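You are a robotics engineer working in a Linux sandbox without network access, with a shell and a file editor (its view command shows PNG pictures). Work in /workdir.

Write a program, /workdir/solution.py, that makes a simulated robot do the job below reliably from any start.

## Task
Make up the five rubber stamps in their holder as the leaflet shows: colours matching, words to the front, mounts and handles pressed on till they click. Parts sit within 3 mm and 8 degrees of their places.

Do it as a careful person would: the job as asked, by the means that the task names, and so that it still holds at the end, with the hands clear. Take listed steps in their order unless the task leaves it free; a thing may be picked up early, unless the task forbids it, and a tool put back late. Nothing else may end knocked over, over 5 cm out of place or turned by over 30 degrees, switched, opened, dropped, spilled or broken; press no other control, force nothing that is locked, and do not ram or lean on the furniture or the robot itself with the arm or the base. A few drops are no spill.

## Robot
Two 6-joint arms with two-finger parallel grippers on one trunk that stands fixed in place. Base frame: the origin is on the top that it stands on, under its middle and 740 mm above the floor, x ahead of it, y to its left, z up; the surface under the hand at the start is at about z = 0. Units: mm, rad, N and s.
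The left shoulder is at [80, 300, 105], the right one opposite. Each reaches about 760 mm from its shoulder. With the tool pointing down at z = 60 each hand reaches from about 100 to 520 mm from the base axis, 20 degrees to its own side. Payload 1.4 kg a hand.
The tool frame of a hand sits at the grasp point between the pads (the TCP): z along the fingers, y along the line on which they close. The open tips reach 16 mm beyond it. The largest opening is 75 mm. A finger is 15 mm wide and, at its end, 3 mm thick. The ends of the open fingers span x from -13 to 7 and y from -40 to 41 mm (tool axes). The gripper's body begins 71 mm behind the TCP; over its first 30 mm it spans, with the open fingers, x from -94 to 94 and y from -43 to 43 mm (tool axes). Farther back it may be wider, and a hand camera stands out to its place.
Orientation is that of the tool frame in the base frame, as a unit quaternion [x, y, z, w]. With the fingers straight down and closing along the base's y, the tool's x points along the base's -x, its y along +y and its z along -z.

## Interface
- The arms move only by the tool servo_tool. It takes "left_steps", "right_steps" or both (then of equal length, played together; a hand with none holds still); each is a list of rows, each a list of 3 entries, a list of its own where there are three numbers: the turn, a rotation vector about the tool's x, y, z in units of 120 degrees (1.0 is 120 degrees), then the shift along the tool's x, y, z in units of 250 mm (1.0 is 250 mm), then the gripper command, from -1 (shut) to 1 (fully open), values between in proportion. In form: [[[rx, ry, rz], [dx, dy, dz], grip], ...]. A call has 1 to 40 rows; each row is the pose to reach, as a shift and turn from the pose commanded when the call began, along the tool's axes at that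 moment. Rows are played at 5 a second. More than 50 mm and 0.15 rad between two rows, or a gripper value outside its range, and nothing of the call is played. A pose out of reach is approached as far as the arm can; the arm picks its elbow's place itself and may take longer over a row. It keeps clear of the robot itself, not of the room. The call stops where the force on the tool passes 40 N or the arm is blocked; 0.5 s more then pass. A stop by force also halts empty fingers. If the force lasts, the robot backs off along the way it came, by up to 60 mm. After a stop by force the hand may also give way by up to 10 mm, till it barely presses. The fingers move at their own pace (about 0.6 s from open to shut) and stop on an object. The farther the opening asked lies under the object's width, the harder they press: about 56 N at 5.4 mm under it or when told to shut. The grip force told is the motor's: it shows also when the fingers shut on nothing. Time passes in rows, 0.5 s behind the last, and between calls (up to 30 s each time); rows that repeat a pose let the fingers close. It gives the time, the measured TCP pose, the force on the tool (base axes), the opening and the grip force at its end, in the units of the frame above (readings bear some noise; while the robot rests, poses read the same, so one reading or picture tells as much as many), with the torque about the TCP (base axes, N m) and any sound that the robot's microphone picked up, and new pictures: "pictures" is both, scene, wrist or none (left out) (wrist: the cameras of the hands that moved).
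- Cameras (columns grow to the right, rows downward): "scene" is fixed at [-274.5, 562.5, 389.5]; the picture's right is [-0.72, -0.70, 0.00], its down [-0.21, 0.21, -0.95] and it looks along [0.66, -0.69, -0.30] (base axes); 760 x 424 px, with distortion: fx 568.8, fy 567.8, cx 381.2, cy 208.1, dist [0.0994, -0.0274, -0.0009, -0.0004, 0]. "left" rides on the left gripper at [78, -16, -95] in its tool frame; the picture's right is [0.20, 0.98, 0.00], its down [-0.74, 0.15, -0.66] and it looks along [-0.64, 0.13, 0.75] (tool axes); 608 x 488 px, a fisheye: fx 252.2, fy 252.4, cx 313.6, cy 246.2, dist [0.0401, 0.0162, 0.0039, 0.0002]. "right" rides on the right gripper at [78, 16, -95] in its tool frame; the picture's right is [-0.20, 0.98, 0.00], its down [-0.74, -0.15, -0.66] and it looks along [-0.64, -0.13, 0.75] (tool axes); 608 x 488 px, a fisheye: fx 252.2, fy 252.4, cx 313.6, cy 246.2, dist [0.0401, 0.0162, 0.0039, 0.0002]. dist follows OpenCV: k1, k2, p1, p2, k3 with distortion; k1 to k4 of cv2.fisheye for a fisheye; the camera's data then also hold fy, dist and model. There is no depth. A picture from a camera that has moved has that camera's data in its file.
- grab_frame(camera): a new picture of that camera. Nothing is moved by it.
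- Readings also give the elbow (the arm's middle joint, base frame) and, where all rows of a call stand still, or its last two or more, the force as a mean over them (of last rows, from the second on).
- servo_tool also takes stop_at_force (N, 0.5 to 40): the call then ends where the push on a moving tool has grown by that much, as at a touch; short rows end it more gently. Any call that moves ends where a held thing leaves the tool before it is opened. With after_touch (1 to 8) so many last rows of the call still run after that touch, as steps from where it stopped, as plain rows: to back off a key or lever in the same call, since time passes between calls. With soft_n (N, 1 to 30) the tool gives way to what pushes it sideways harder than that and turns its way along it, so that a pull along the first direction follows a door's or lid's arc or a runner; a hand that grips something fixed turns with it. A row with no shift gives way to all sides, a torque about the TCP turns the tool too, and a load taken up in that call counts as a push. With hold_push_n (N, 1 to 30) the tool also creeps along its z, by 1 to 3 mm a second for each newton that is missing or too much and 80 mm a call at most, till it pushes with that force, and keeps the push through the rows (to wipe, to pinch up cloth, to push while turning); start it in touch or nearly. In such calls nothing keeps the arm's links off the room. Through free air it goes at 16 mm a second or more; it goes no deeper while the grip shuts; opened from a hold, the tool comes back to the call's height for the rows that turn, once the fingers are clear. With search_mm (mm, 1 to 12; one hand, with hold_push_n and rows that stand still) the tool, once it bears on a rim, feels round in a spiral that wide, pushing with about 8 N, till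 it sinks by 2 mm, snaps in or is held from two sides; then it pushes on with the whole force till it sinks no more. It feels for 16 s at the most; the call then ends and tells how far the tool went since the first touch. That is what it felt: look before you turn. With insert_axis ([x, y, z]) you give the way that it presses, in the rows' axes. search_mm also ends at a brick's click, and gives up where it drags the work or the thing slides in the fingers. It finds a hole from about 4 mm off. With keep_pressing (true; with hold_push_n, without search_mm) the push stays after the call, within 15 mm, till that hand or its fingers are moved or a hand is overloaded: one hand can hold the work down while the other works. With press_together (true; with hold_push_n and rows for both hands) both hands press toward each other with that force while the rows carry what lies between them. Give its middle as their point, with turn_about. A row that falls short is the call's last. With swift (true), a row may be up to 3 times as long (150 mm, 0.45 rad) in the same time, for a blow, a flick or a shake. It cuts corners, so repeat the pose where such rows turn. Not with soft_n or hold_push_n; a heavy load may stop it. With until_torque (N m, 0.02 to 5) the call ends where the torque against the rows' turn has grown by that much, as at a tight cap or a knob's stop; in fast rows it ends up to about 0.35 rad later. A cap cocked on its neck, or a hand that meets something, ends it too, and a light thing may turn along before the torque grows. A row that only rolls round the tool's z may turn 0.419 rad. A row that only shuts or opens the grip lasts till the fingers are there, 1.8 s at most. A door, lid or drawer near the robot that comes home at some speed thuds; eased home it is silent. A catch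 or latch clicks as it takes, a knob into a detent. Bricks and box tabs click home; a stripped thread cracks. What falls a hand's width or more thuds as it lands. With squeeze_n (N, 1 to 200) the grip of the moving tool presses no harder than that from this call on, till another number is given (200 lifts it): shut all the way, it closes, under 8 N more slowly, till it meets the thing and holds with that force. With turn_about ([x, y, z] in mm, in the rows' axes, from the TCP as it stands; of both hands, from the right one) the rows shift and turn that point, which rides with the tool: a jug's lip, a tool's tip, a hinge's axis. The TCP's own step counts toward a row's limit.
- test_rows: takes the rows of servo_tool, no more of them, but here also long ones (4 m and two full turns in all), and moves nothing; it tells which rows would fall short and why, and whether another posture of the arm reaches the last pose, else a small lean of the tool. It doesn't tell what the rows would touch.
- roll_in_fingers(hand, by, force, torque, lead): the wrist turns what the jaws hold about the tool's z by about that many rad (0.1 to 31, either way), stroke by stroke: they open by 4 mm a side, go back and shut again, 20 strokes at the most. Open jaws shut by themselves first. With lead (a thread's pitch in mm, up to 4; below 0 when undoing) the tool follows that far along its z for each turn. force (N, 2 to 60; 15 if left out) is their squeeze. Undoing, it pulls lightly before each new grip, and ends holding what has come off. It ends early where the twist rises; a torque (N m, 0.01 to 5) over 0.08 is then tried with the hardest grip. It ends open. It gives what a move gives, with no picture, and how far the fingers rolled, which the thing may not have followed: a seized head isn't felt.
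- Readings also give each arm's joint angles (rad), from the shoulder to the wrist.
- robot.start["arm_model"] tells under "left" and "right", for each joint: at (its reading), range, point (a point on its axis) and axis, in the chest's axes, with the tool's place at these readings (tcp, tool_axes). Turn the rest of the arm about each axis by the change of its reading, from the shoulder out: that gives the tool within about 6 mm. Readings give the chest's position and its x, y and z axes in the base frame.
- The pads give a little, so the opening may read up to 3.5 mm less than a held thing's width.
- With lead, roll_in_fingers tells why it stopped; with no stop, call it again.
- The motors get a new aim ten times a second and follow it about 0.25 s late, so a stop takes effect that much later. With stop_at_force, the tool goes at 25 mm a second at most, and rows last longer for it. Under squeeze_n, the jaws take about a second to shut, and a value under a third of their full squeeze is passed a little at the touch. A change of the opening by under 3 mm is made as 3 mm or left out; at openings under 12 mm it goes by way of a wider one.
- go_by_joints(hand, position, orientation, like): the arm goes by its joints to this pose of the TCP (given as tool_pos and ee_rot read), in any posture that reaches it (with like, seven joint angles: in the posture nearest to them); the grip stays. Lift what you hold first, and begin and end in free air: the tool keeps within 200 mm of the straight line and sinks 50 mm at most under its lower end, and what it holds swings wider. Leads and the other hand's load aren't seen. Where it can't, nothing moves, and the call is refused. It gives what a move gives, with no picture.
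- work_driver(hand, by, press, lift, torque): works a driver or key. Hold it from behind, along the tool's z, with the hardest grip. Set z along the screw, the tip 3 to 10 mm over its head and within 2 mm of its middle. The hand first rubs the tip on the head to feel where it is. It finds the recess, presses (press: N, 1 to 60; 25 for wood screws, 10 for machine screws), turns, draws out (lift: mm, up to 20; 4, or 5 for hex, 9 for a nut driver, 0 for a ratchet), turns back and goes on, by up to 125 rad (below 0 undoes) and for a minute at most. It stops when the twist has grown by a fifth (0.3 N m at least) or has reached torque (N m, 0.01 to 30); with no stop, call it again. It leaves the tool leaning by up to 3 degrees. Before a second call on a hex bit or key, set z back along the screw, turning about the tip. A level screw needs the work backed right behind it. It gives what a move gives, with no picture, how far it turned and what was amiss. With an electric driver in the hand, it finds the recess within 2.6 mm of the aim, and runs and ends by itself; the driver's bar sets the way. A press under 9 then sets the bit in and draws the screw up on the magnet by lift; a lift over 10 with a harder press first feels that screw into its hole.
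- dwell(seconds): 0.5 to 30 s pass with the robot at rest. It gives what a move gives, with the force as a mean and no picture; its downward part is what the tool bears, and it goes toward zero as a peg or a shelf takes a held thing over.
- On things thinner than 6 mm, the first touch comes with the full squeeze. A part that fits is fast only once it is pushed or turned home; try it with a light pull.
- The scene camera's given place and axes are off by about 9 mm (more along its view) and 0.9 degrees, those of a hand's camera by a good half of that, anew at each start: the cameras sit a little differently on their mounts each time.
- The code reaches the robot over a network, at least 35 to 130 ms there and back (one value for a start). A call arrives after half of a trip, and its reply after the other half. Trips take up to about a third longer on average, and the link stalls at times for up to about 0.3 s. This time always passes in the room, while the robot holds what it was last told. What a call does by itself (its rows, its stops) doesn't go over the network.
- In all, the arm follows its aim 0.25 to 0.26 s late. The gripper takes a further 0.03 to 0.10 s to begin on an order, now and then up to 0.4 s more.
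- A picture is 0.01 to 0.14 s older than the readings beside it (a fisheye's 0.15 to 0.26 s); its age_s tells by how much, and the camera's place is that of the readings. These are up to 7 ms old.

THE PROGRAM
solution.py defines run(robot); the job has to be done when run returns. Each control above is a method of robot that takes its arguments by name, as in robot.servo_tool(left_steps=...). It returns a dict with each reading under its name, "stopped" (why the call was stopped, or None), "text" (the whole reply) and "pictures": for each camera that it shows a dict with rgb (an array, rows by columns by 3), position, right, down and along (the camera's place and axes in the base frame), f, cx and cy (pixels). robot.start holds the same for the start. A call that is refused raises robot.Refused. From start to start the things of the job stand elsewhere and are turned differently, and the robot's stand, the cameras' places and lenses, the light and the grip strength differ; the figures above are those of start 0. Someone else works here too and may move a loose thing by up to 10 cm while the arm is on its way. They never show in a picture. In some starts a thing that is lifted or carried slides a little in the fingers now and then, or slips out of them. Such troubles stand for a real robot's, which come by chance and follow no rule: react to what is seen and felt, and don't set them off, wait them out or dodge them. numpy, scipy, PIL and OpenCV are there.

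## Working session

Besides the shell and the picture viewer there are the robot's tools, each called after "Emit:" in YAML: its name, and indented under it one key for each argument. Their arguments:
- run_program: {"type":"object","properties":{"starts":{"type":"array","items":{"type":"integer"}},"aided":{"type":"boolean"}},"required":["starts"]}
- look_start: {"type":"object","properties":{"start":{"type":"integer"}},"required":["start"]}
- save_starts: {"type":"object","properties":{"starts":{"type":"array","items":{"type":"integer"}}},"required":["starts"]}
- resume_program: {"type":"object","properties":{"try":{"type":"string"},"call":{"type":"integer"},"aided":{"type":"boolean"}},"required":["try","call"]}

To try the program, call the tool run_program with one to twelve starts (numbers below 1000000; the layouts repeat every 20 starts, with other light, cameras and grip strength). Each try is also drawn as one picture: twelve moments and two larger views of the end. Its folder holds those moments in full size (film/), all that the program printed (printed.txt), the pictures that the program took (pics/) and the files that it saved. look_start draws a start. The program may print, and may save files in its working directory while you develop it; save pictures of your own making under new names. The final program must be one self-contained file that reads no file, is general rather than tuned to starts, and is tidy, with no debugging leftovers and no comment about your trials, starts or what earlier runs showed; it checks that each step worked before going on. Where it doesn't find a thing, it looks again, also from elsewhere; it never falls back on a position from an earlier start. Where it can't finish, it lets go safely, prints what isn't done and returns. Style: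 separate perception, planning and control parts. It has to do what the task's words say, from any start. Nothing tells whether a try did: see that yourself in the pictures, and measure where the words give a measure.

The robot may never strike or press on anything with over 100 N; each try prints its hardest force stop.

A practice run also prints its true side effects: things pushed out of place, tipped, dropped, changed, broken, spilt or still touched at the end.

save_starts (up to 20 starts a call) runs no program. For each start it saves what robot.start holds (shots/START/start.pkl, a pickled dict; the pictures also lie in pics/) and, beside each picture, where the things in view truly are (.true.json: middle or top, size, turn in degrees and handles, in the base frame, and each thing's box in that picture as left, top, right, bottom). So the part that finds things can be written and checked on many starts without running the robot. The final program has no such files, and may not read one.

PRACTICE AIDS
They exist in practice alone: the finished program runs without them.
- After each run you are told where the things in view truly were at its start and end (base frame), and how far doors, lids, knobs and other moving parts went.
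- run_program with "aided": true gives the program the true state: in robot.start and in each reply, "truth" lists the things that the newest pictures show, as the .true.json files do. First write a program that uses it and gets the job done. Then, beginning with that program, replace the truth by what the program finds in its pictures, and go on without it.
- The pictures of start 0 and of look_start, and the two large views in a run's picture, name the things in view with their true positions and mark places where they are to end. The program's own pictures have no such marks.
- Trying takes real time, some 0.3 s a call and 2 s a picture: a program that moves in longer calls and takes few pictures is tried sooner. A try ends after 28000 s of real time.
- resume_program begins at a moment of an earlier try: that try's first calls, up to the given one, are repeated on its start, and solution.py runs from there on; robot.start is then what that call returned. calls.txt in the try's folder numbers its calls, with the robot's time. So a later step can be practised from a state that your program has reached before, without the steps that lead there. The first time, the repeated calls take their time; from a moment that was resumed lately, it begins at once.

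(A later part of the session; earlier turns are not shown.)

```bash
cd /workdir; cat src/i_job.py
```

```text
# ======================================================================================
# Control: the job
# ======================================================================================

KINDS = ('die', 'mount', 'handle')
# Views over the table: bearing, radius, height and lean of the tool.
SURVEY = {
    'left': [(5, 170, 195, 22), (-30, 170, 195, 22), (-65, 170, 195, 22), (-100, 170, 195, 22), (-135, 170, 195, 22),
             (-105, 130, 140, 5), (-35, 130, 140, 5), (-60, 190, 260, 38), (10, 190, 260, 38)],
    'right': [(-60, 220, 195, 22), (-28, 220, 195, 22), (4, 220, 195, 22), (36, 220, 195, 22), (68, 220, 195, 22),
              (35, 130, 140, 5), (-35, 130, 140, 5), (0, 240, 260, 38)],
}
# How these views change from one look over the table to the next: in bearing, radius and height.
SURVEY_CHANGES = ((0, 0, 0), (-16, 70, 0), (11, 110, -20), (-26, -20, 30), (-6, 150, 0))
# For each round of tries at a seat: how far off the opening may be, and the number of tries.
SEARCH_ROUNDS = ((0.5, 4), (0.8, 6), (1.2, 9), (1.7, 14))
# How far a touch is aimed under the rim or the peg's tip, and how far under the seat a part is aimed at last.
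TOUCH_DEPTH, SEATED_DEPTH = 6.5, 1.5
# A part has gone in when it ends this far under its highest touch, and within these limits of height over its seat.
GONE_IN = {'die': (1.7, 1.5, 2.8), 'mount': (3.5, 3.3, 5.0), 'handle': (3.5, 7.3, 9.0)}


class Job:
    def __init__(self, robot):
        self.world = World(make_things(), {side: inverse(side, read_pose(robot.start, side)) for side in SIDES})
        self.perception, self.planner = Perception(self.world), Planner(self.world)
        self.arms = {side: Arm(robot, side, self.world) for side in SIDES}
        self.holder, self.rack, self.parts = self.perception.holder, self.perception.rack, self.perception.parts
        self.done, self.clicked, self.presses = set(), set(), Counter()
        self.survey_changes = cycle(SURVEY_CHANGES)
        for side, arm in self.arms.items():
            self.perception.take(side, robot.start['pictures'][side], arm.width)

    # ---- getting about ----

    def refresh(self):
        """Return from older pictures to the arms as they stand now."""
        for side, arm in self.arms.items():
            self.world.set_joints(side, arm.joints)

    def swing(self, arm, joints):
        self.refresh()
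        route = self.planner.route(arm.side, joints, arm.width) if joint_room(joints) > 0.01 else None
        if route is None:
            self.world.barred[arm.side].append(joints)
            raise Setback('there is no clear path')
        for joints in route:
            arm.swing(joints)

    def park(self, arm):
        if np.abs(arm.joints - parked_joints(arm.side)).max() > 0.1:
            self.swing(arm, parked_joints(arm.side))

    def travel(self, arm, pose):
        self.park(self.arms[other_side(arm.side)])
        self.swing(arm, self.world.joints_for(arm.side, pose))

    def draw_in(self):
        """Before anything is known of the table, bring both hands in towards their bases."""
        for side, arm in self.arms.items():
            with suppress(Setback):
                arm.swing(inverse(side, polar_pose(side, arm.joints[0] / DEG, PARKED[side][1] + 20, max(arm.reading[2, 3], 140), 20)))

    # ---- looking ----

    def look(self, arm):
        return self.perception.take(arm.side, arm.snapshot(), arm.width)

    def survey(self):
        """Look over the whole table with both wrists for whatever is not known, from other places each time."""
        pictures, (offset, outward, up) = [], next(self.survey_changes)
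        for side, arm in self.arms.items():
            for bearing, radius, height, lean in SURVEY[side]:
                with suppress(Setback):
                    self.park(self.arms[other_side(side)])
                    self.swing(arm, inverse(side, polar_pose(side, bearing + offset, radius + outward, height + up, lean)))
                    pictures.append(self.look(arm))
        self.perception.survey(pictures)
        self.refresh()

    def view(self, spot, leave_out, tried):
        """Take a close picture of a spot from a side not yet tried."""
        choice = self.planner.viewpoint(spot, leave_out, tried)
        if choice is None:
            raise Setback('there is no place to look from')
        arm = self.arms[choice[0]]
        self.travel(arm, choice[1])
        tried.append(self.world.camera_frame(arm.side).pose[:3, 3])
        return self.look(arm)

    def look_closely(self, thing):
        """Whether a thing is made out from near by, from one side or another."""
        tried, pictures = [], []
        for _ in range(4):
            with suppress(Setback):
                pictures.append(self.view(self.world.middle(thing), self.world.with_riders(thing), tried))
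                if self.perception.confirm(thing, pictures):
                    return True
        return False

    def locate(self, thing):
        """Make sure of where a loose thing lies; where it is not, the whole table is looked over anew."""
        for _ in range(3):
            if not thing.known:
                self.survey()
            if thing.known:
                spot = self.world.middle(thing)
                if self.look_closely(thing):
                    return
            thing.refuted = (*thing.refuted, spot) if thing.known else ()
            self.perception.doubt(thing)
        raise NotFound(f'the {thing.name} is not to be found')

    # ---- taking and setting down ----

    def pick(self, part):
        """Take a part; returns the transfer that it is held for."""
        for _ in range(4):
            if not part.sure:
                self.locate(part)
            transfer, planned_for = self.planner.transfer(part), self.world.pose(part)
            if transfer is None:
                part.sure = False
                raise Setback('no hand can take it')
            arm = self.arms[transfer.side]
            self.travel(arm, approach(planned_for @ transfer.hold, PICK_RISE)[0])
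            self.world.unsettle(part, NUDGE * (part.parent is None))
            if self.perception.confirm(part, [self.look(arm)]):
                change = to_twist(inv(planned_for) @ self.world.pose(part))
                if norm(change[:3]) < 8 and norm(change[3:]) < 8 * DEG:
                    self.grip(arm, part, transfer.hold, transfer.width)
                    self.lift(arm, PICK_RISE)
                    return transfer
        raise Setback('it is not where it was seen')

    def grip(self, arm, part, hold, width):
        """From hovering over a part, go down round it and shut the fingers."""
        def tool():
            return self.world.pose(part) @ hold

        arm.opening = min(width + PICK_GAP, MAX_OPENING)
        arm.glide(moved(tool(), Z * (PICK_RISE + 4)))
        arm.descend(tool(), PICK_RISE + 2, PICK_RISE - 2)
        if self.perception.follow_all(self.look(arm), [part])[part] < 0:
            part.sure = False
            raise Setback('it has moved')
        if arm.come_down_to(tool(), PICK_RISE) > 2.2:
            part.sure = False
            raise Setback('the fingers did not get round it')
        arm.set_opening(0)
        if not -4 < arm.width - width < 2:
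            part.sure = False
            raise Setback('the fingers did not close on it as they should')
        self.world.hand_over(part, arm.side)
        self.world.unsettle(part, GRIP_PLAY)
        self.perception.centre_in_hand(part, hold)
        arm.least_width = arm.width - 6

    def lift(self, arm, rise):
        hover, above, _ = approach(arm.pose(), rise)
        arm.glide(above, 4)
        arm.glide(hover)

    def let_go(self, arm, part, onto, pose, rise):
        """Open the fingers on a part that rests in a pose, and draw them clear."""
        arm.least_width = None
        self.world.put(part, onto, pose, spread((4, 4, 0.1), (0.1, 0.1, 3)) if onto is None else spread(0.7, 1.5))
        arm.set_opening(arm.width + 1 + RELEASE_GAP)
        self.lift(arm, rise)
        arm.set_opening(MAX_OPENING)

    def check_hold(self, arm, part, onto, creep=CREEP):
        """See how a part sits in the fingers now, and where the thing under it is."""
        picture = self.look(arm)
        if self.perception.follow_held(picture, part, creep) < 0:
            raise Setback('it sits askew in the fingers')
        if not self.perception.is_holder_there(picture, part) and onto is not None:
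            self.holder.sure = False
            raise Setback('the holder is not where it was')
        if onto is not None and self.perception.lettering(picture, part) < -1:
            raise Setback('its word is at the back')
        if onto in self.done - self.clicked and self.perception.is_gone(picture, onto):
            self.done.remove(onto)
            self.lose(onto)
            raise Setback(f'the {onto.name} is not in its place')

    def set_down(self, arm, part, goal):
        """Put the part in the hand on the table."""
        def tool():
            return goal @ inv(self.world.local_pose(part))

        self.travel(arm, approach(tool(), PICK_RISE)[0])
        with suppress(Setback):
            self.check_hold(arm, part, None)
        arm.glide(moved(tool(), Z * PICK_RISE))
        arm.descend(tool(), 10, 6)
        arm.descend(tool(), 10, -SEATED_DEPTH, bearing_on=True)
        usual = resting_poses(part.kind, part.colour)[0]
        part.tumbled = abs(tilt(goal) - tilt(usual)) > 3 * DEG
        part.sure = not part.tumbled
        pose = self.world.pose(part)
        self.let_go(arm, part, None, pose if part.tumbled else settled(part, pose, [usual]), PICK_RISE)

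    # ---- seating ----

    def seat(self, arm, part, onto, goal):
        """Lower the part in the hand into its pocket, onto its peg or into its hole, by light touches."""
        depth, rim, (drop, lowest, highest) = SEAT_DEPTH[part.kind], 0, GONE_IN[part.kind]

        def tool(spot=(0, 0)):
            return self.world.pose(onto) @ goal @ shift(*spot) @ inv(self.world.local_pose(part))

        def touch(spot):
            arm.descend(tool(spot), depth + 3, depth - TOUCH_DEPTH, bearing_on=True)
            return (inv(goal) @ self.world.local_pose_in(part, onto))[:3, 3]

        def has_entered():
            arm.lower(depth - TOUCH_DEPTH + SEATED_DEPTH)
            return self.perception.has_entered(self.look(arm), part, onto, goal)

        self.travel(arm, approach(tool(), depth + 10)[0])
        self.check_hold(arm, part, onto)
        arm.glide(moved(tool(), Z * (depth + 10)))
        for number, (doubt, tries) in enumerate(SEARCH_ROUNDS):
            for _ in range(2):
                arm.descend(tool(), depth + 7, depth + 3)
            self.check_hold(arm, part, onto, CREEP * (50 if number else 1))
            search, drift = Search(doubt), np.zeros(2)
            if part.kind == 'die':
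                rim = max(rim, touch((2.2, 2.2))[2])
            for count in range(tries):
                spot = search.best()
                reached = touch(spot - drift)
                if reached[2] < np.clip(rim - drop, lowest, highest):
                    if part.kind == 'die' or has_entered():
                        return
                    break
                rim = max(rim, reached[2])
                search.rule_out(reached[:2])
                drift += (reached[:2] - spot) / (count + 2)
            self.unsettle_die(part)
        raise Setback('it does not go in')

    def unsettle_die(self, part):
        """Whatever bears on a die may shift it within its pocket."""
        if part.kind != 'die':
            self.world.unsettle(self.parts[COLOURS.index(part.colour)], POCKET_SHIFT)

    def check_seated(self, picture, part):
        """Look whether a part sits in its place, from elsewhere if this picture does not show it."""
        seat, tried = self.planner.seat_of(part)[1], []
        while not self.perception.is_seated(picture, part, seat):
            if len(tried) == 2:
                return False
            picture = self.view(self.world.middle(part), [part], tried)
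        return True

    def press_again(self, part):
        """Take a seated part anew from above and press it."""
        onto, seat = self.planner.seat_of(part)
        grasp = self.planner.in_place(part)
        if grasp is None:
            raise Setback('no hand can press it')
        arm = self.arms[grasp.side]
        self.travel(arm, approach(self.world.pose(part) @ grasp.hold, PICK_RISE)[0])
        self.perception.follow_all(self.look(arm), [self.holder])
        goal = seat @ turn(Z, heading(self.world.local_pose_in(part, onto)))
        arm.clicks = 0
        self.grip(arm, part, grasp.hold, grasp.width)
        self.finish_part(arm, part, onto, goal)

    def finish_part(self, arm, part, onto, goal):
        """Press a seated part home, let go of it and check it."""
        if part.kind != 'die':
            with suppress(Setback):
                arm.press(self.world.middle(part))
            self.presses[part] += 1
            self.unsettle_die(part)
            if arm.clicks:
                self.clicked.add(part)
                self.done.add(part)
            elif self.presses[part] < 3:
                raise Setback('it does not click')
        self.let_go(arm, part, onto, goal, SEAT_DEPTH[part.kind] + 10)
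        if self.check_seated(self.look(arm), part):
            if part.kind == 'die' or self.presses[part] > 2:
                self.done.add(part)
        elif part not in self.clicked:
            self.lose(part)
            raise Setback('it is not in its place')

    def advance(self, part):
        """Take the next step with a part."""
        for thing in (self.holder, part):
            if not thing.sure:
                self.locate(thing)
        if self.planner.is_at_seat(part):
            self.world.hand_over(part, self.planner.seat_of(part)[0])
            return self.done.add(part) if part.kind == 'die' else self.press_again(part)
        transfer = self.pick(part)
        arm = self.arms[transfer.side]
        if transfer.onto is None:
            self.planner.stagings[part] += 1
            return self.set_down(arm, part, transfer.goal)
        arm.clicks = 0
        self.seat(arm, part, transfer.onto, transfer.goal)
        self.finish_part(arm, part, transfer.onto, transfer.goal)

    # ---- when something goes wrong ----

    def lose(self, part):
        """A part is somewhere under its last known place; it may lie any way up."""
        pose = moved(self.world.pose(part), Z * min(45 - self.world.middle(part)[2], 0))
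        self.world.put(part, None, pose, TUMBLE)
        part.sure, part.tumbled = False, True

    def recover(self, arm, part):
        """Leave a hand empty, open and clear of things."""
        if part.parent == arm.side and arm.width > arm.least_width:
            with suppress(Setback):
                self.lift(arm, PICK_RISE)
            with suppress(Setback):
                if not self.holder.sure:
                    self.locate(self.holder)
            for _ in range(2):
                goal = self.planner.out_of_hand(part, arm.width) if part.parent == arm.side else None
                if goal is not None:
                    with suppress(Setback):
                        self.set_down(arm, part, goal)
            part.sure = False
        if part.parent == arm.side:
            self.lose(part)
        arm.least_width = None
        if arm.opening < MAX_OPENING:
            arm.set_opening(max(arm.opening, arm.width + RELEASE_GAP))
            with suppress(Setback):
                self.lift(arm, PICK_RISE)
            arm.set_opening(MAX_OPENING)

    # ---- the whole job ----

    def is_due(self, part):
        return part not in self.done and self.planner.seat_of(part)[0] in (self.holder, *self.done)

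    def install(self, part):
        setbacks = 0
        for _ in range(12):
            if not self.is_due(part) or setbacks >= 4:
                return
            try:
                self.advance(part)
            except (Setback, ValueError) as setback:
                print(f'{part.name}: {setback}')
                setbacks += 4 if isinstance(setback, NotFound) else 1
                for arm in self.arms.values():
                    with suppress(Setback, ValueError):
                        self.recover(arm, part)
                if setbacks == 3 and not (part.sure or part.tumbled):
                    self.perception.doubt(part)

    def inspect(self):
        """Look over the finished stamps; returns the parts that are not made fast and seen in their places."""
        missing, picture = [part for part in self.parts if part not in (self.done if part.kind == 'die' else self.clicked)], None
        for part in self.parts:
            if part.kind == 'handle' and part not in missing:
                with suppress(Setback):
                    picture = picture or self.view(self.world.middle(self.holder), self.world.with_riders(self.holder), [])
                    if self.check_seated(picture, part):
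                        continue
                missing.append(part)
        return missing

    def run(self):
        self.draw_in()
        self.survey()
        for part in self.parts:
            if part.kind == 'handle' and part.known and not part.sure:
                self.look_closely(part)
        for kinds in (*zip(KINDS), KINDS):
            for part in 2 * self.parts:
                if part.kind in kinds:
                    self.install(part)
        missing = self.inspect()
        for arm in self.arms.values():
            with suppress(Setback):
                self.park(arm)
        print('Not done: ' + ', '.join(part.name for part in missing) if missing else 'All five stamps are made up.')


def run(robot):
    Job(robot).run()
```

```bash
cd /workdir; cat src/g_planning.py
```

```text
# ======================================================================================
# Planning
# ======================================================================================

# Spheres round the links in their own frames, as x, y, z and radius.
LINK_SPHERES = {2: np.array([(0, 0, 0, 48), (55, 0, 55, 48), (120, 0, 60, 38), (180, 0, 60, 38)]),
                3: np.array([(5, 0, 5, 50), (35, 0, -45, 42), (72, 0, -70, 46)]), 4: np.array([(0, 0, 0, 52)])}
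# What the robot keeps apart by itself, as capsules: the link that each rides on, its two ends and its radius.
# Link 6 is the tool and link 7 the table; the capsules of the right arm are given.
INNER_CAPSULES = np.array([
    (7, -3, 0, 0, 0, 0, 21, 46), (7, -10, 0, 50, -2, 0, 79, 26), (7, 11, 0, 61, -140, 0, 488, 10),
    (7, 67, -374, 37, 67, -221, 37, 29), (7, 67, 374, 37, 67, 221, 37, 29),
    (0, 18, 0, -5, 7, -5, -4, 41), (1, 4, -3, 32, -52, 0, 245, 34)], float)
OUTER_CAPSULES = np.array([
    (2, 58, 0, 60, 250, 0, 50, 42), (3, 85, -26, -62, 85, 13, -91, 20), (3, 5, 0, 5, 30, 0, -74, 32),
    (6, -10, 12, -122, 76, 10, -110, 14), (6, 83, 20, -105, 90, 21, -114, 19), (6, -86, -57, -75, -86, 57, -65, 17),
    *[(6, x0, sign * y0, z0, x1, sign * y1, z1, radius) for sign in (-1, 1) for x0, y0, z0, x1, y1, z1, radius
      in ((4, 38, 10, 5, 60, -64, 11), (-7, 37, 6, -77, 58, -64, 13), (-6, 50, -63, -79, 50, -61, 22))]], float)
SELF_MARGIN = 7.0
FINGER_TIPS = np.array([(-7.3, 0, 16.6), (7.3, 0, 16.6)])
TIP_HEIGHT = 4.8
LEANS, MAX_LEAN = (0, 7, 14, 22, 30, 37, 44, -10, -20, -30, -37, -44), 54 * DEG
SEAT_DEPTH = {'die': POCKET_DEPTH, 'mount': DIE_PEG, 'handle': HANDLE_PEG}
PICK_RISE, HOVER = 14.0, 25.0
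PICK_GAP, RELEASE_GAP = 14.0, 8.0
TRAVEL_FLOOR, TRAVEL_MARGIN = 18.0, 14.0
PRESS_FORCES = (18, 23, 27, 31)
STAGING_COST, RESTAGING_COST = 4.0, 25.0
ARM_COST = {'left': 1.5, 'right': 0.0}
PARKED = {'left': (5, 170, 195, 22), 'right': (-28, 220, 195, 22)}

# Grasps of a part: tool poses in the part's frame, the widths between the fingers, and how awkward they are.
Grasps = namedtuple('Grasps', 'hold width cost')
# A move of a part to a pose in the frame of `onto`, which is None for the table.
Transfer = namedtuple('Transfer', 'side hold width onto goal cost')


def other_side(side):
    return SIDES[side == SIDES[0]]


def polar_pose(side, bearing, radius, height, lean):
    """The tool pointing down and leaning outward, at a bearing in degrees from the arm's base."""
    return (shift(*ARM_BASE[side][:2]) @ turn(Z, np.multiply(bearing, DEG)) @ shift(radius, 0, height)
            @ turn(Y, -np.multiply(lean, DEG)) @ DOWN)


def parked_joints(side):
    return inverse(side, polar_pose(side, *PARKED[side]))


def lean_cost(tool):
    return (tilt(tool @ DOWN) / (20 * DEG)) ** 2


def approach(tool, rise):
    """The poses on the way to a tool pose: hovering, straight above it, and there."""
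    above = moved(tool, Z * rise)
    return np.stack([above @ shift(z=-HOVER), above, tool])


def hand_spheres(side):
    """Spheres round a shut hand in the tool's frame, and how each moves along y as the fingers open."""
    finger = []
    for z in (14.5, 8, 0, -10, -22, -35, -48, -60, -72):
        back = np.interp(z, (-72, -40, 13.4), (-80, -53.5, -7.25))
        thickness = np.interp(z, (-55, -46, -12.2, 15), (25, 21.5, 7.5, 2.6))
        finger += [(7.3, 0, z, 0), (7.3, thickness, z, 0), (back / 2, thickness / 2 + 1.3, z, 0), (back, 1.3, z, 0)]
    camera_y = camera_mount(side)[1, 3]
    body = [(x, y, -86, 15) for x in (-80, -55, -30, -8) for y in (-31, 0, 31)]
    body += [(84, camera_y, -104, 27), (50, camera_y, -108, 20), (15, 0, -112, 22), (-44, 0, -115, 36)]
    spheres = np.r_[finger, np.multiply(finger, (1, -1, 1, 1)), body]
    return spheres, np.repeat([0.5, -0.5, 0], (len(finger), len(finger), len(body)))


def place_capsules(side, capsules, frames):
    """Capsules as both ends and the radius, where the links have these frames."""
    links = np.stack([*frames, np.broadcast_to(np.eye(4), frames[0].shape)], -3)[..., capsules[:, 0].astype(int), :, :]
    ends = transform(links, capsules[:, 1:7].reshape(-1, 2, 3) * (1, 1 if side == 'right' else -1, 1))
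    return ends[..., 0, :], ends[..., 1, :], capsules[:, 7]


def capsule_gap(these, those):
    """The least distance between two sets of capsules."""
    (a, b), (c, d) = (end[..., None, :] for end in these[:2]), (end[..., None, :, :] for end in those[:2])
    u, v, w = b - a, d - c, a - c
    uu, uv, vv, uw, vw = ((p * q).sum(-1) for p, q in ((u, u), (u, v), (v, v), (u, w), (v, w)))
    s = np.clip((uv * vw - vv * uw) / (uu * vv - uv ** 2 + 1e-6), 0, 1)
    t = np.clip((uv * s + vw) / (vv + 1e-6), 0, 1)
    s = np.clip((uv * t - uw) / (uu + 1e-6), 0, 1)
    return (norm(w + u * s[..., None] - v * t[..., None], axis=-1) - these[2][:, None] - those[2]).min((-2, -1))


def self_gap(side, frames, outer=OUTER_CAPSULES):
    """How far the outer part of an arm is from its own inner part and from the robot's post."""
    return capsule_gap(place_capsules(side, outer, frames), place_capsules(side, INNER_CAPSULES, frames))


def corner_points(shape):
    steps = np.array(np.meshgrid((-1, 0, 1), (-1, 0, 1), (-1, 1))).reshape(3, -1).T
    return np.concatenate([transform(box, steps * half) for box, half in shape.boxes])


class Clearance:
    """How far one arm, with what it carries, stays from everything else; the other arm is taken as parked."""

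    def __init__(self, world, side, leave_out=(), other_joints=None):
        self.world, self.side = world, side
        load = [thing for thing in world.things if thing.known and thing.parent == side and thing not in leave_out]
        self.boxes, rack = world.boxes([*leave_out, *load]), world.things[1]
        # Until a handle has been seen from near by, it may yet stand in any free hole of the rack.
        for handle in [thing for thing in world.things if thing.kind == 'handle' and thing.parent is None and not thing.sure][:1]:
            self.boxes += [(world.pose(rack) @ hole @ box, half) for hole in world.free_holes() for box, half in handle.shape.boxes]
        self.hand, self.opens = hand_spheres(side)
        self.outer = OUTER_CAPSULES
        for thing in load:
            points = transform(world.local_pose(thing), corner_points(thing.shape))
            self.hand, self.opens = np.r_[self.hand, np.c_[points, 0 * points[:, 0]]], np.r_[self.opens, 0 * points[:, 0]]
            ends = transform(world.local_pose(thing), centre_of(thing.shape) + np.outer((-18, 18), Z if thing.kind == 'handle' else X))
            self.outer = np.r_[self.outer, [(6, *(ends * (1, 1 if side == 'right' else -1, 1)).ravel(), 28)]]
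        other = other_side(side)
        frames = world.true_frames(other, parked_joints(other) if other_joints is None else other_joints)
        self.other_arm = place_capsules(other, np.r_[INNER_CAPSULES[-2:], OUTER_CAPSULES], frames)

    def at(self, joints, opening):
        """For each row of readings, the distances to things and to the robot itself, and the height of the lowest point.

        The robot keeps clear of itself by its readings, so that distance is reckoned both ways.
        """
        frames = self.world.true_frames(self.side, joints)
        hand = self.hand[:, :3] + Y * (self.opens * np.reshape(opening, (-1, 1)))[..., None]
        radii = np.concatenate([self.hand[:, 3]] + [spheres[:, 3] for spheres in LINK_SPHERES.values()])
        points = np.concatenate([transform(frames[6], hand)] + [transform(frames[i], s[:, :3]) for i, s in LINK_SPHERES.items()], 1)
        own = [self_gap(self.side, link_frames(self.side, joints)) - SELF_MARGIN, self_gap(self.side, frames, self.outer),
               capsule_gap(place_capsules(self.side, self.outer, frames), self.other_arm) - SELF_MARGIN]
        own += [100 * norm((joints - barred) * (1, 1, 1, 0.5, 0.5, 0.2), axis=1) - 12 for barred in self.world.barred[self.side]]
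        things = (self.near(points[:, radii == 0], points[:, radii > 0], radii) - radii).min(1)
        return things, np.min(own, axis=0), (points[..., 2] - radii).min(1)

    def near(self, fine, coarse, radii):
        """Distances to the boxes, leaving out those that are far from all the points."""
        distances = np.zeros((len(fine), len(radii)))
        for points, columns, reach in ((fine, radii == 0, 30), (coarse, radii > 0, 80)):
            low, high = points.min((0, 1)) - reach, points.max((0, 1)) + reach
            close = [(box, half) for box, half in self.boxes
                     if (np.abs(box[:3, 3] - (low + high) / 2) < np.abs(box[:3, :3]) @ half + (high - low) / 2).all()]
            distances[:, columns] = Boxes(close).distance(points)
        return distances


def handle_grasps(pose):
    """Grasps round the knob of a handle or, where room is short, its neck: tool poses with their widths and costs."""
    axis = pose[:3, 2]
    ways = [(KNOB_MIDDLE, KNOB_WIDTH, lean, back, cost) for lean in LEANS for back, cost in ((7, 0), (12, 6))]
    if abs(axis[2]) > 0.9:
        closings = turn(axis, np.arange(0, 360, 15) * DEG)[:, :3, :3] @ pose[:3, 0]
    else:
        closings = np.outer((-1, 1), np.cross(Z, axis))
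        ways += [(NECK_MIDDLE, NECK_WIDTH, lean, back, 30) for lean in LEANS if abs(lean) < 25 for back in (11, 13)]
    for closing, (middle, width, lean, back, cost) in product(unit(closings), ways):
        tool = moved(pointing_down(closing) @ turn(Y, -lean * DEG) @ shift(z=-back), transform(pose, middle))
        yield moved(tool, Z * max(TIP_HEIGHT - transform(tool, FINGER_TIPS)[:, 2].min(), 0)), width, cost + 20 * closing[2] ** 2


def block_grasps(part, pose):
    """The same for a die or mount. The fingertips have to stay over the holder when a die is in its pocket."""
    (box, half), axes, upright = part.shape.boxes[0], pose[:3, :3].T, pose[2, 2] > 0.9
    for k, sign in product(np.flatnonzero(np.abs(axes[:, 2]) < 0.6), (-1, 1)):
        straight = pointing_down(sign * axes[k])
        long, tall = sorted({0, 1, 2} - {k}, key=lambda i: abs(axes[i, 2]))
        # Heights of the fingertips over the part's lower face, and their costs.
        levels = [(TIP_HEIGHT, 0), (half[tall] - 3, 1), (2 * half[tall] - 6, 4)] if half[tall] > 6 else [(POCKET_DEPTH + 0.7, 0), (4, 0), (POCKET_DEPTH + 2.3, 30)]
        for lean, offset, skew_by, (level, cost) in product(LEANS, (0, -0.35, 0.35, -0.7, 0.7), (0, -18, 18), levels):
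            if skew_by and (lean < 30 or not upright) or level < TIP_HEIGHT and upright and abs(lean) < 20:
                continue
            spot = transform(pose, box[:3, 3]) + axes[long] * offset * half[long]
            tool = moved(turn(Z, skew_by * DEG) @ straight @ turn(Y, -lean * DEG) @ shift(z=-11), spot)
            tool[2, 3] += spot[2] - half[tall] + level - transform(tool, FINGER_TIPS)[:, 2].min()
            yield tool, 2 * half[k], cost + 0.05 * level + (offset * half[long] / 7) ** 2 + 12 * bool(skew_by) + 20 * axes[k, 2] ** 2


def pointing_down(closing):
    along = unit(np.cross(closing, -Z))
    return make_pose(np.c_[along, closing, np.cross(along, closing)])


def grasps_of(part, pose):
    """The ways to take a part that has this pose, with the fingers coming from above."""
    tools, widths, costs = map(np.array, zip(*(handle_grasps(pose) if part.kind == 'handle' else block_grasps(part, pose))))
    return Grasps(inv(pose) @ tools, widths, costs - costs.min())


class Search:
    """Where to try next for an opening that may lie a little off where it is seen."""

    STEP, CAPTURE, SCATTER = 0.2, 0.75, 0.6
    SPOTS = np.moveaxis(np.mgrid[-22:23, -22:23], 0, -1) * STEP

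    def __init__(self, doubt):
        self.belief = (1 + (norm(self.SPOTS, axis=-1) / doubt) ** 2 / 4) ** -3

    def best(self):
        return self.SPOTS.reshape(-1, 2)[cv2.GaussianBlur(self.belief, (0, 0), self.SCATTER / self.STEP).argmax()]

    def rule_out(self, spot):
        self.belief *= 1 - 0.9 / (1 + (norm(self.SPOTS - spot, axis=-1) / self.CAPTURE) ** 6)


class Planner:
    """Chooses grasps, places and paths in the world as it is known."""

    def __init__(self, world):
        self.world = world
        self.holder = world.things[0]
        self.stagings = Counter()

    def seat_of(self, part):
        """What a part belongs on, and its pose there."""
        if part.kind == 'die':
            return self.holder, shift(POCKET_X[part.colour], 0, HOLDER_SIZE[2] - POCKET_DEPTH)
        kind, height = ('die', DIE_HEIGHT) if part.kind == 'mount' else ('mount', MOUNT_HEIGHT - HANDLE_PEG)
        return next(thing for thing in self.world.things if (thing.kind, thing.colour) == (kind, part.colour)), shift(z=height)

    def seat_goals(self, part):
        """The same, with every way that the part may be turned there."""
        onto, seat = self.seat_of(part)
        return onto, seat @ turn(Z, np.arange(0, 360, 15 if part.kind == 'handle' else 360) * DEG)

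    def is_at_seat(self, part):
        onto, seat = self.seat_of(part)
        return onto.known and part.known and sits_in(part, self.world.local_pose_in(part, onto), seat)

    # ---- how well an arm gets to a pose ----

    def reach_cost(self, side, tool, rise):
        """The cost of nearing the joints' limits and of leaning, which weighs more at a seat."""
        if len(tool) > 1 and tool.size > 1e5:
            return np.concatenate([self.reach_cost(side, some, rise) for some in np.array_split(tool, 2)])
        room = joint_room(self.world.joints_for(side, approach(tool, rise))).min(0)
        cost = (np.maximum(0.25 - room, 0) / 0.09) ** 2 + lean_cost(tool) * (1 if rise == PICK_RISE else 3)
        return np.where(room > 0.04, cost, np.inf)

    def crowding_cost(self, clearance, tool, rise, opening):
        """For tool poses in reach, the cost of coming close to things on the way there."""
        cost = np.zeros(len(tool))
        for poses, width in zip(approach(tool, rise), (MAX_OPENING, opening, opening)):
            *gaps, height = clearance.at(self.world.joints_for(clearance.side, poses), np.minimum(width, MAX_OPENING))
            gap = np.minimum(*gaps)
            cost = np.maximum(cost, np.where((gap > 2) & (height > 3), (np.maximum(8 - gap, 0) / 2.5) ** 2, np.inf))
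        return cost

    def pick_costs(self, side, part, pose, grasps):
        tools = pose @ grasps.hold
        cost = grasps.cost + self.reach_cost(side, tools, PICK_RISE)
        ok = np.isfinite(cost)
        if ok.any():
            cost[ok] += self.crowding_cost(Clearance(self.world, side, [part]), tools[ok], PICK_RISE, grasps.width[ok] + PICK_GAP)
        return cost

    def place_cost(self, clearance, part, onto, goal, hold, width):
        """The cost of putting a part down with one grasp."""
        tool, rise = (self.world.pose(onto) @ goal @ hold)[None], self.rise(part, onto)
        cost = self.reach_cost(clearance.side, tool, rise)[0]
        if np.isfinite(cost):
            lift = 0 if onto is None else 8
            cost += self.crowding_cost(clearance, moved(tool, Z * lift), rise - lift, width + RELEASE_GAP)[0]
            tips = transform(goal @ hold, FINGER_TIPS)[:, 2].min() - goal[2, 3]
            if onto is self.holder and tips < POCKET_DEPTH or onto in self.world.things[3:] and not self.can_press(clearance.side, tool[0]):
                return np.inf
        return cost

    def can_press(self, side, tool):
        """Whether the arm may be aimed as far beyond a tool pose as the hardest press asks."""
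        joints = self.world.joints_for(side, tool)
        joints = joints + PRESS_FORCES[-1] * give_under_load(link_frames(side, joints), tool[:3, 3])
        return joint_room(joints) > 0.02 and self_gap(side, link_frames(side, joints)) > SELF_MARGIN

    @staticmethod
    def rise(part, onto):
        return PICK_RISE if onto is None else SEAT_DEPTH[part.kind] + 10

    # ---- moving a part ----

    def cheapest(self, part, grasps, costs, onto, goals, goal_costs):
        """The best pair of a grasp and a goal; `costs` holds those of the grasps for each arm."""
        best = None
        for side, cost in costs.items() if len(goals) else ():
            ok = np.isfinite(cost) & (tilt(self.world.pose(onto) @ goals[0] @ grasps.hold @ DOWN) < MAX_LEAN)
            if onto is None:
                ok &= transform(goals[0] @ grasps.hold, FINGER_TIPS)[..., 2].min(1) > 3
            if not ok.any():
                continue
            own, cost = select(select(grasps, ok), np.argsort(cost[ok])[:300]), np.sort(cost[ok])[:300]
            clearance, base = Clearance(self.world, side, [part]), cost + goal_costs[:, None]
            total = base + self.reach_cost(side, (self.world.pose(onto) @ goals)[:, None] @ own.hold, self.rise(part, onto))
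            for _ in range(min(30 * len(cost), 200)):
                i, k = np.unravel_index(total.argmin(), total.shape)
                if total[i, k] >= (best.cost if best else np.inf):
                    break
                total[i, k] = np.inf
                full = base[i, k] + self.place_cost(clearance, part, onto, goals[i], own.hold[k], own.width[k])
                if full < (best.cost if best else np.inf):
                    best = Transfer(side, own.hold[k], own.width[k], onto, goals[i], full)
        return best

    def to_seat(self, part, grasps, costs):
        onto, goals = self.seat_goals(part)
        return self.cheapest(part, grasps, {side: cost + grasps.cost for side, cost in costs.items()}, onto, goals, np.zeros(len(goals)))

    def free_places(self, part):
        """Level poses on bare table, within the outline of the arms' bases and the things on it, and their costs."""
        others = [thing for thing in self.world.things if thing.known and thing is not part]
        corners = [self.world.pose(thing)[:2, 3] for thing in others] + [base[:2] for base in ARM_BASE.values()]
        spots = np.array([(x, y, 0.0) for x in range(130, 480, 28) for y in range(-560, 300, 28)])
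        room = Boxes(self.world.boxes([part])).distance(spots + 10 * Z)
        keep = (Delaunay(corners).find_simplex(spots[:, :2]) >= 0) & (room > 48)
        costs = (np.maximum(80 - room, 0) / 20) ** 2 + sum(norm(spots - self.world.middle(thing), axis=1) for thing in (part, self.holder) if thing.known) / 400
        best = np.flatnonzero(keep)[np.argsort(costs[keep])[:60]]
        places = make_pose(position=spots[best])[:, None] @ turn(Z, np.arange(0, 360, 30) * DEG)
        return places.reshape(-1, 4, 4), np.repeat(costs[best], 12) + STAGING_COST

    def to_table(self, part, grasps, costs):
        """The best place to set a part down so that it can be taken to its seat from there."""
        places, cost = self.free_places(part)
        goals = places @ resting_poses(part.kind, part.colour)[0]
        return self.cheapest(part, grasps, costs, None, goals, cost + self.onward_costs(part, goals))

    def tip_over(self, part, grasps, costs):
        """The best way to stand a part on an edge, as near to its usual way up as the hand can lean, to drop back from there."""
        (places, place_costs), best = self.free_places(part), None
        # A hand can lean farthest at a middling distance from its arm's base.
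        place_costs += np.min([((norm(places[:, :2, 3] - base[:2], axis=1) - 380) / 80) ** 2 for base in ARM_BASE.values()], axis=0)
        poses = (turn(Y, -np.array(LEANS) * DEG) @ DOWN)[:, None] @ inv(grasps.hold)
        poses = moved(poses, -transform(poses, centre_of(part.shape)[None])[..., 0, :])
        poses = moved(poses, -Z * transform(poses, corner_points(part.shape))[..., 2:].min(-2))
        left_over = np.abs(tilt(poses) - tilt(resting_poses(part.kind, part.colour)[0])) / DEG
        left_over[transform(poses @ grasps.hold, FINGER_TIPS)[..., 2].min(-1) < 3.5] = np.inf
        options = [(total[k], side, pose[k], k) for side, cost in costs.items()
                   for pose, total in zip(poses, cost + 20 + np.maximum(left_over, 30)) for k in np.argsort(total)[:4]]
        for total, side, pose, k in sorted(options, key=lambda option: option[0]):
            if total + place_costs.min(initial=np.inf) >= (best.cost if best else np.inf):
                break
            found = self.cheapest(part, select(grasps, [k]), {side: np.array([total])}, None, places @ pose, place_costs)
            best = min(filter(None, (best, found)), key=lambda transfer: transfer.cost, default=None)
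        return best

    def out_of_hand(self, part, width):
        """A pose to leave the part in the hand in, or None."""
        grasps = Grasps(inv(self.world.local_pose(part))[None], np.array([width]), np.zeros(1))
        costs = {part.parent: np.zeros(1)}
        transfer = self.holder.known and self.to_table(part, grasps, costs) or self.tip_over(part, grasps, costs)
        return transfer and transfer.goal

    def onward_costs(self, part, poses):
        """Roughly what it will cost to take a part from each of these poses to its seat."""
        grasps = grasps_of(part, resting_poses(part.kind, part.colour)[0])
        onto, goals = self.seat_goals(part)
        costs = np.full(len(poses), 60.0)
        for side in SIDES:
            tools = (self.world.pose(onto) @ goals)[:, None] @ grasps.hold
            there = 2 * grasps.cost + self.reach_cost(side, tools, self.rise(part, onto)).min(0) + ARM_COST[side]
            best = np.argsort(there)[:16]
            costs = np.minimum(costs, (there[best] + self.reach_cost(side, poses[:, None] @ grasps.hold[best], PICK_RISE)).min(1))
        return costs

    def transfer(self, part):
        """The next move for a part that lies somewhere: to its seat, or to a better place first."""
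        pose = self.world.pose(part)
        grasps = grasps_of(part, pose)
        costs = {side: self.pick_costs(side, part, pose, grasps) + ARM_COST[side] for side in SIDES}
        direct = self.to_seat(part, grasps, costs)
        reluctance = RESTAGING_COST * self.stagings[part]
        if direct and direct.cost < STAGING_COST + 2 + reluctance:
            return direct
        staged = self.to_table(part, grasps, costs)
        if direct and not (staged and staged.cost + reluctance < direct.cost):
            return direct
        return staged or self.tip_over(part, grasps, costs)

    def in_place(self, part):
        """The best grasp to press on a part where it is, or None."""
        pose = self.world.pose(part)
        grasps = grasps_of(part, pose)
        costs = {side: self.pick_costs(side, part, pose, grasps) + 2 * (grasps.cost + lean_cost(pose @ grasps.hold)) for side in SIDES}
        options = (Transfer(side, grasps.hold[i], grasps.width[i], None, None, cost[i] + ARM_COST[side])
                   for side, cost in costs.items() for i in np.flatnonzero(np.isfinite(cost)))
        return next((grasp for grasp in sorted(options, key=lambda grasp: grasp.cost) if self.can_press(grasp.side, pose @ grasp.hold)), None)

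    # ---- moving an empty hand ----

    def viewpoint(self, spot, leave_out, tried):
        """An arm and a tool pose for a close, open look at a spot, away from the eyes already tried."""
        blockers, options = Boxes(self.world.boxes(leave_out)), []
        around = spot + np.array([(0, 0, 0), (18, 0, 0), (-18, 0, 0), (0, 18, 0), (0, -18, 0)])
        for side in SIDES:
            bearing = np.arctan2(*(spot - ARM_BASE[side])[1::-1])
            swing, lean, distance = (grid.ravel() for grid in np.meshgrid((0, -35, 35, -70, 70), (0, 14, 28, 40), (175, 215, 270, 340)))
            turns = turn(Z, bearing + swing * DEG) @ turn(Y, -lean * DEG) @ DOWN
            eyes = spot - distance[:, None] * (turns[:, :3, :3] @ unit(np.array([-0.36, 0, 0.93])))
            tools = make_pose(position=eyes) @ turns @ shift(*-camera_mount(side)[:3, 3])
            joints = self.world.joints_for(side, tools)
            ok = (joint_room(joints) > 0.08) & (joints[:, 2] > 0.68)
            if ok.any():
                gap, own_gap, height = Clearance(self.world, side).at(joints[ok], MAX_OPENING)
                ok[ok] = (gap > 18) & (own_gap > 12) & (height > 40)
            for i in np.flatnonzero(ok):
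                cost = distance[i] + 1.5 * lean[i] + 0.3 * abs(swing[i]) + 20 * (side == 'left') + 300 * blockers.hide(eyes[i], around).mean()
                options.append((cost + sum(max(0, 300 - 2.5 * norm(eyes[i] - eye)) for eye in tried), side, tools[i]))
        return min(options, key=lambda option: option[0])[1:] if options else None

    def route(self, side, goal, opening):
        """Readings of the joints that lead to the goal by straight moves with room to spare, or None."""
        ends = np.array([self.world.joints[side], goal])
        raised = []
        for joints in (*ends, ends.mean(0)):
            tool, outward = self.world.true_frames(side, joints)[-1], turn(Z, joints[0])[:3, 0]
            for rise, inward, lean in product((15, 35, 60, 95), (0, 45), (0, 15)):
                turned = turn(np.cross(outward, Z), lean * DEG) @ tool
                raised.append(make_pose(turned[:3, :3], tool[:3, 3] + Z * rise - outward * inward))
        bearing, radius, height = (grid.ravel() for grid in np.meshgrid(np.arange(-140, 141, 20), (200, 310), (130, 190)))
        ring = inverse(side, polar_pose(side, bearing, radius, height, 20))
        ring[:, 5] = ends[:, 5].mean()
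        vias = np.r_[self.world.joints_for(side, np.array(raised)), ring]
        vias = vias[joint_room(vias) > 0.05]
        clearance = Clearance(self.world, side, (), self.world.joints[other_side(side)])

        def spare(joints):
            gap, own_gap, lowest = clearance.at(joints, opening)
            return np.min([gap, own_gap + TRAVEL_MARGIN - 3, lowest - TRAVEL_FLOOR], axis=0)

        def is_clear(start, end):
            joints = np.linspace(start, end, int(np.abs(end - start).sum() / 0.035) + 2)
            away = cdist(forward(side, joints)[:, :3, 3], places[:2])
            return (spare(joints) > np.minimum((at_ends - 1 + 0.1 * away).min(1), TRAVEL_MARGIN)).all()

        nodes = np.r_[ends, vias[spare(vias) > TRAVEL_MARGIN]]
        places, at_ends = forward(side, nodes)[:, :3, 3], spare(ends)
        lengths, checked = cdist(places, places) + 40 * cdist(nodes, nodes) + 30, set()
        while True:
            before = dijkstra(lengths, indices=1, return_predecessors=True)[1]
            if before[0] < 0:
                return None
            path = [0]
            while path[-1] != 1:
                path.append(before[path[-1]])
            for a, b in zip(path, path[1:]):
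                if (a, b) not in checked and not is_clear(nodes[a], nodes[b]):
                    lengths[a, b] = lengths[b, a] = np.inf
                    break
                checked.add((a, b))
            else:
                return nodes[path[1:]]
```

```bash
cd /workdir; cat src/h_control.py; grep -n "green handle" -A14 runs/027_start87/log.txt | sed -n 1,60p | cut -c1-260
```

```text
# ======================================================================================
# Control: one arm
# ======================================================================================

ROW_TURN, ROW_SHIFT, MAX_ROWS = 120 * DEG, 250.0, 40
JOINT_SLACK = np.array([0.6, 1.0, 0.9, 0.7, 0.5, 0.6]) * DEG


class Setback(Exception):
    """A step did not work out; it may be tried again in another way."""


class NotFound(Setback):
    """A thing was looked for everywhere in vain."""


def read_pose(reply, side):
    return make_pose(Rotation.from_quat(reply[f'{side}_ee_rot']).as_matrix(), reply[f'{side}_tool_pos'])


def line_between(start, end, step, angle=0.1):
    way = to_twist(inv(start) @ end)
    count = int(max(norm(way[:3]) / step, norm(way[3:]) / angle)) + 1
    return start @ from_twist(way * np.linspace(0, 1, count + 1)[1:, None])


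class Arm:
    """Moves one arm to true poses, as far as the world knows the arm's errors."""

    def __init__(self, robot, side, world):
        self.robot, self.side, self.world = robot, side, world
        self.opening, self.least_width, self.clicks = MAX_OPENING, None, 0
        self.read(robot.start)
        self.aim = self.reading

    def read(self, reply):
        self.reading = read_pose(reply, self.side)
        self.joints = inverse(self.side, self.reading)
        self.width = reply[f'{self.side}_gripper_width']
        if reply.get('stopped'):
            self.aim = self.reading
        self.clicks += bool(re.search(r'heard:.*(snap|click)', reply['text']))
        self.world.set_joints(self.side, self.joints)
        if self.least_width is not None and self.width < self.least_width:
            raise Setback('it slipped out of the fingers')

    def pose(self):
        return self.world.pose(self.side)

    def play(self, poses, bearing_on=False):
        """Run through poses, given as they are to read. Returns whether the call was stopped.

        What the arm falls short by is made up in the next move, unless it may be `bearing_on` something.
        """
        poses = [*line_between(self.aim, poses[0], 45, 0.14), *poses[1:]]
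        if len(poses) > MAX_ROWS:
            return self.play(poses[:MAX_ROWS], True) or self.play(poses[MAX_ROWS:], bearing_on)
        grip = 2 * self.opening / MAX_OPENING - 1
        rows = [[(twist[3:] / ROW_TURN).tolist(), (twist[:3] / ROW_SHIFT).tolist(), float(grip)]
                for twist in to_twist(inv(self.aim) @ np.array(poses))]
        try:
            reply = self.robot.servo_tool(**{f'{self.side}_steps': rows})
        except self.robot.Refused as refusal:
            raise Setback(f'a move was refused: {refusal}') from None
        short = re.search(r'out of reach.*?row (\d+)', reply['text'])
        self.aim = poses[-1] if bearing_on and not short else read_pose(reply, self.side)
        self.read(reply)
        if short:
            self.world.barred[self.side].append(inverse(self.side, poses[int(short[1]) - 1]))
            raise Setback('the arm does not get there')
        return bool(reply['stopped'])

    def swing(self, joints):
        """Go to these readings with all joints turning evenly."""
        while True:
            steps = np.linspace(self.joints, joints, 60)
            poses = forward(self.side, steps)
            change = to_twist(inv(poses[:-1]) @ poses[1:])
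            count = int(59 * max(norm(change[:, :3], axis=1).max() / 36, norm(change[:, 3:], axis=1).max() / 0.12)) + 2
            if self.play(forward(self.side, np.linspace(self.joints, joints, count + 1)[1:26])):
                raise Setback('the arm met something on its way')
            if count <= 25:
                return

    def glide(self, pose, step=15.0):
        """Go straight to a true pose."""
        joints = self.world.joints_for(self.side, pose)
        if joint_room(joints) < 0.005:
            raise Setback('a pose is out of reach')
        poses = line_between(self.aim, forward(self.side, joints), step)
        self.play([*poses, poses[-1]])

    def descend(self, pose, start, end, bearing_on=False):
        """Come straight down between two heights over a true pose.

        Every joint backs off first, so that friction and play always leave it on the same side.
        """
        heights = np.r_[start + 5, np.arange(start, end, -1.5), end, end]
        high, *path = self.world.joints_for(self.side, moved(pose, Z * heights[:, None]))
        if joint_room(np.array([high, *path])).min() < 0.005:
            raise Setback('a pose is out of reach')
        back = (high - path[0]) * (0, 1, 1, 1, 0, 0)
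        back = np.where(back > 0, 1, -1) * np.maximum(np.abs(back), JOINT_SLACK)
        poses = forward(self.side, np.r_[path[0] + back * np.c_[[1, 1, 2 / 3, 1 / 3]], path])
        clear = moved(self.aim, Z * max(poses[0, 2, 3] - self.aim[2, 3], 0))
        self.play([*line_between(self.aim, clear, 6), *line_between(clear, poses[0], 15), *poses[1:]], bearing_on)

    def lower(self, depth):
        """Go on down without turning back."""
        poses = line_between(self.aim, moved(self.aim, -Z * depth), 1.0)
        self.play([*poses, poses[-1]], bearing_on=True)

    def come_down_to(self, pose, start):
        """Come straight down to a true pose, anew if the arm sags too far; returns how far above it the tool ends."""
        margin = 3.5
        for _ in range(3):
            self.descend(pose, start + 2, start - 2)
            self.descend(pose, start + 2, margin, bearing_on=True)
            for steps in range(4):
                self.rest()
                height = self.pose()[2, 3] - pose[2, 3]
                if height < 0.7 or steps == 3:
                    break
                self.lower(min(0.7 * height, 5))
            if height > -1:
                break
            margin -= height
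        return height

    def set_opening(self, opening):
        self.opening = min(opening, MAX_OPENING)
        self.play([self.aim] * 2, bearing_on=True)

    def press(self, point):
        """Push straight down at a point, harder and harder until something clicks, then ease off.

        The joints are springs: each is aimed beyond its place by as much as its share of the load asks.
        """
        rest, force = inverse(self.side, self.aim), 0
        give = give_under_load(self.world.true_frames(self.side, self.joints), point)
        for harder in PRESS_FORCES:
            forces, force = np.r_[np.arange(force + 4, harder, 4), harder, harder, harder], harder
            if self.play(forward(self.side, rest + give * forces[:, None]), bearing_on=True):
                return
            if self.clicks:
                break
        self.play(forward(self.side, rest + give * np.c_[[2 * force / 3, force / 3, 0, -1, -1]]), bearing_on=True)

    def rest(self):
        for _ in range(6):
            before = self.reading
            self.read(self.robot.dwell(seconds=0.5))
            if norm(self.reading[:3, 3] - before[:3, 3]) < 0.28:
                return

    def snapshot(self):
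        """A picture from the wrist, once the arm has come to rest."""
        self.rest()
        return self.robot.grab_frame(camera=self.side)['pictures'][self.side]


275:== green handle call 623 t 0 real 847
276-  look 105 r pick H:79/106 hg:50/61 R:111/116 L:32/32 dr:17/17 dg:17/19 dy:18/21 mr:58/74 mg:85/89 my:89/100 hr:34/36 hw:46/58
277-  grip right [ 382. -420.   22.] lean 44 w 26.6 hold [-6.8 -0.  52.1] room 0.27
278-  down 5.6>5.6 5.4>5.4 5.2>5.3 5.9>5.9
279-  look 106 r grip hg:49/59 H:63/106 R:104/113 L:29/29 dg:13/16 dy:20/21 mb:40/44 mr:62/76 mg:85/89 my:89/93 mw:13/13 hr:20/21 hy:16/16 hw:38/54
280:  !! SETBACK green handle the fingers did not get round it
281:== green handle call 644 t 1051 real 859
282-  look 107 r view<look_closely hg:53/59 R:60/63 L:21/21
283:  located green handle [ 396.9 -409.3   11.5] tilt 81 head -144 False [126, 141, 131, 116, -140]
284-  look 108 r pick H:76/106 hg:47/61 R:111/116 L:31/31 dr:16/17 dg:17/19 dy:20/21 mr:61/74 mg:86/89 my:90/99 hr:32/34 hw:44/56
285-  grip right [ 382. -420.   22.] lean 44 w 26.6 hold [-7.3  0.  52.1] room 0.27
286-  down 5.2>5.2 5.1>5.1 4.9>5.0 4.8>4.9
287-  look 109 r grip hg:52/59 H:62/106 R:108/115 L:29/29 dg:14/16 dy:20/21 mb:44/49 mr:61/76 mg:86/89 my:90/94 mw:13/13 hr:21/22 hy:18/18 hw:37/54
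288:  !! SETBACK green handle the fingers did not get round it
289:== green handle call 670 t 1096 real 874
290-  look 110 r view<look_closely hg:52/59 R:62/64 L:21/21
291:  located green handle [ 396.8 -409.1   11.2] tilt 81 head -144 False [126, 141, 131, 116, -140]
292-  look 111 r pick H:75/105 hg:49/61 R:113/116 L:32/32 dr:16/17 dg:17/19 dy:20/21 mr:66/74 mg:86/89 my:91/101 hr:32/34 hw:41/54
293-  grip right [ 382. -420.   22.] lean 44 w 26.6 hold [-7.7  0.  52.1] room 0.27
294-  down 5.3>5.3 5.3>5.3 5.2>5.3 6.0>6.0
295-  look 112 r grip hg:49/59 H:60/106 R:107/115 L:29/29 dg:14/16 dy:20/21 mb:40/46 mr:64/76 mg:86/89 my:88/93 mw:13/13 hr:21/21 hy:17/17 hw:35/54
296:  !! SETBACK green handle the fingers did not get round it
297:== green handle call 697 t 1142 real 891
298-   call 715 servo_tool None ["left hand out of reach, approached as far as the arm can: row 1 (row 1: the arm would meet the robot's body; s"]
299-survey leaflet 3.45 [ 634. -236.] -91; blue die [204, 205, 203, 206] d117 a-136; red die [209, 205, 207, 213] d258 a-81; green die [94, 108, 88, 98] d470 a36; yellow die [91, 97, 90, 94] d400 a-3; white die [112, 112, 113, 112] d612 a-167; blue mount [226,
300-  look 128 r view<look_closely hg:54/59 R:63/63 L:21/21
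301:  located green handle [ 396.7 -409.8   11.7] tilt 81 head -144 False [126, 141, 131, 116, -140]
302-  look 129 r pick H:81/107 hg:49/61 R:110/116 L:32/32 dr:17/17 dg:17/19 dy:20/21 mr:56/74 mg:86/89 my:93/101 hr:32/34 hw:43/56
303-  grip right [ 382. -420.   22.] lean 44 w 26.6 hold [-7.   0.  52.1] room 0.28
304-  down 5.6>5.6 5.6>5.6 5.5>5.5 5.6>5.6
305-  look 130 r grip hg:51/59 H:64/107 R:107/113 L:29/29 dg:13/16 dy:20/21 mb:40/44 mr:64/76 mg:85/89 my:90/93 mw:14/14 hr:19/19 hy:16/17 hw:38/54
306:  !! SETBACK green handle the fingers did not get round it
307-== yellow handle call 779 t 1272 real 970
308-  look 131 r pick hy:40/52 R:118/118 L:30/39 hw:52/56
309-  grip right [ 434. -141.   59.] lean 7 w 26.6 hold [ 0.2 -0.8 52.9] room 0.38
310-  down 3.5>3.5 1.5>1.4 0.0>-0.1
311-  look 132 r grip hy:47/58 R:114/114 L:22/24 hw:51/54
312-  gripped 25.1 inhand [ 0.2 -0.1 -0.9 -0.3 -0.2  0. ]
313-  INJECT holder
314-  look 133 r check_hold<check_hold hy:29/35 H:46/148 R:83/86 L:11/20 dg:7/14 mb:9/24 mr:16/53 mg:29/69 my:18/47 mw:19/55 hb:15/52 hr:20/54 hg:27/28
315-    before [-0.9 -2.3 46.9  0.4  0.2 -0.4] after [-1.8 -2.3 46.9  0.5 -0.3 -0.3] inhand [ 0.7 -0.2 -1.1 -0.2 -0.8  0. ] w 25.1
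316-  !! SETBACK yellow handle the holder is not where it was
317-  look 134 r view<look_closely H:32/117 R:87/89 L:15/20 mb:18/48 mr:19/51 mg:19/44 my:26/73 mw:10/62 hb:20/54 hr:21/52 hg:26/26 hy:28/35
318-  look 135 r view<look_closely H:78/95 R:80/80 L:26/26 mg:18/61 my:15/47 mw:3/18 hg:51/54 hy:30/35 mb:14/41 mr:21/50 hr:4/45
319-  located holder [ 283.9 -259.1   15.8] tilt 0 head -95 False [-139]
320-  look 136 r check_hold<check_hold hy:32/36 H:64/95 R:39/39 db:12/17 dr:21/22 mb:61/82 mr:48/75 hb:48/53 hr:23/24
--
394:== green handle call 983 t 0 real 1153
395-  look 158 r view<look_closely hg:55/59 R:62/63 L:21/21
396:  located green handle [ 395.4 -408.3   11.6] tilt 81 head -144 False [126, 141, 131, 116, -140]
397-  look 159 r pick H:68/104 hg:50/61 R:129/135 L:32/32 dr:16/17 dg:14/15 dy:21/21 mr:61/74 mg:86/89 my:69/82 hr:33/35 hy:50/54
398-  grip right [ 381. -418.   22.] lean 44 w 26.6 hold [-7.2  0.  52.1] room 0.28
399-  down 5.7>5.7 5.6>5.6 5.6>5.6 5.7>5.8
400-  look 160 r grip hg:49/59 H:52/105 R:125/130 L:28/28 dr:15/17 dg:13/16 dy:21/21 mb:43/47 mr:63/76 mg:86/89 my:70/79 mw:13/13 hr:21/21 hy:50/54
401:  !! SETBACK green handle the fingers did not get round it
402:== green handle call 1009 t 1675 real 1170
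403-  look 161 r view<look_closely hg:54/59 R:64/65 L:20/20
404:  located green handle [ 395.4 -408.1   11.4] tilt 81 head -144 False [126, 141, 131, 116, -140]
405-  look 162 r pick H:67/102 hg:51/61 R:128/135 L:32/32 dr:16/17 dg:14/15 dy:21/21 mr:61/75 mg:85/89 my:73/82 hr:33/35 hy:51/56
406-  grip right [ 381. -418.   22.] lean 44 w 26.6 hold [-7.5  0.  52.1] room 0.27
```

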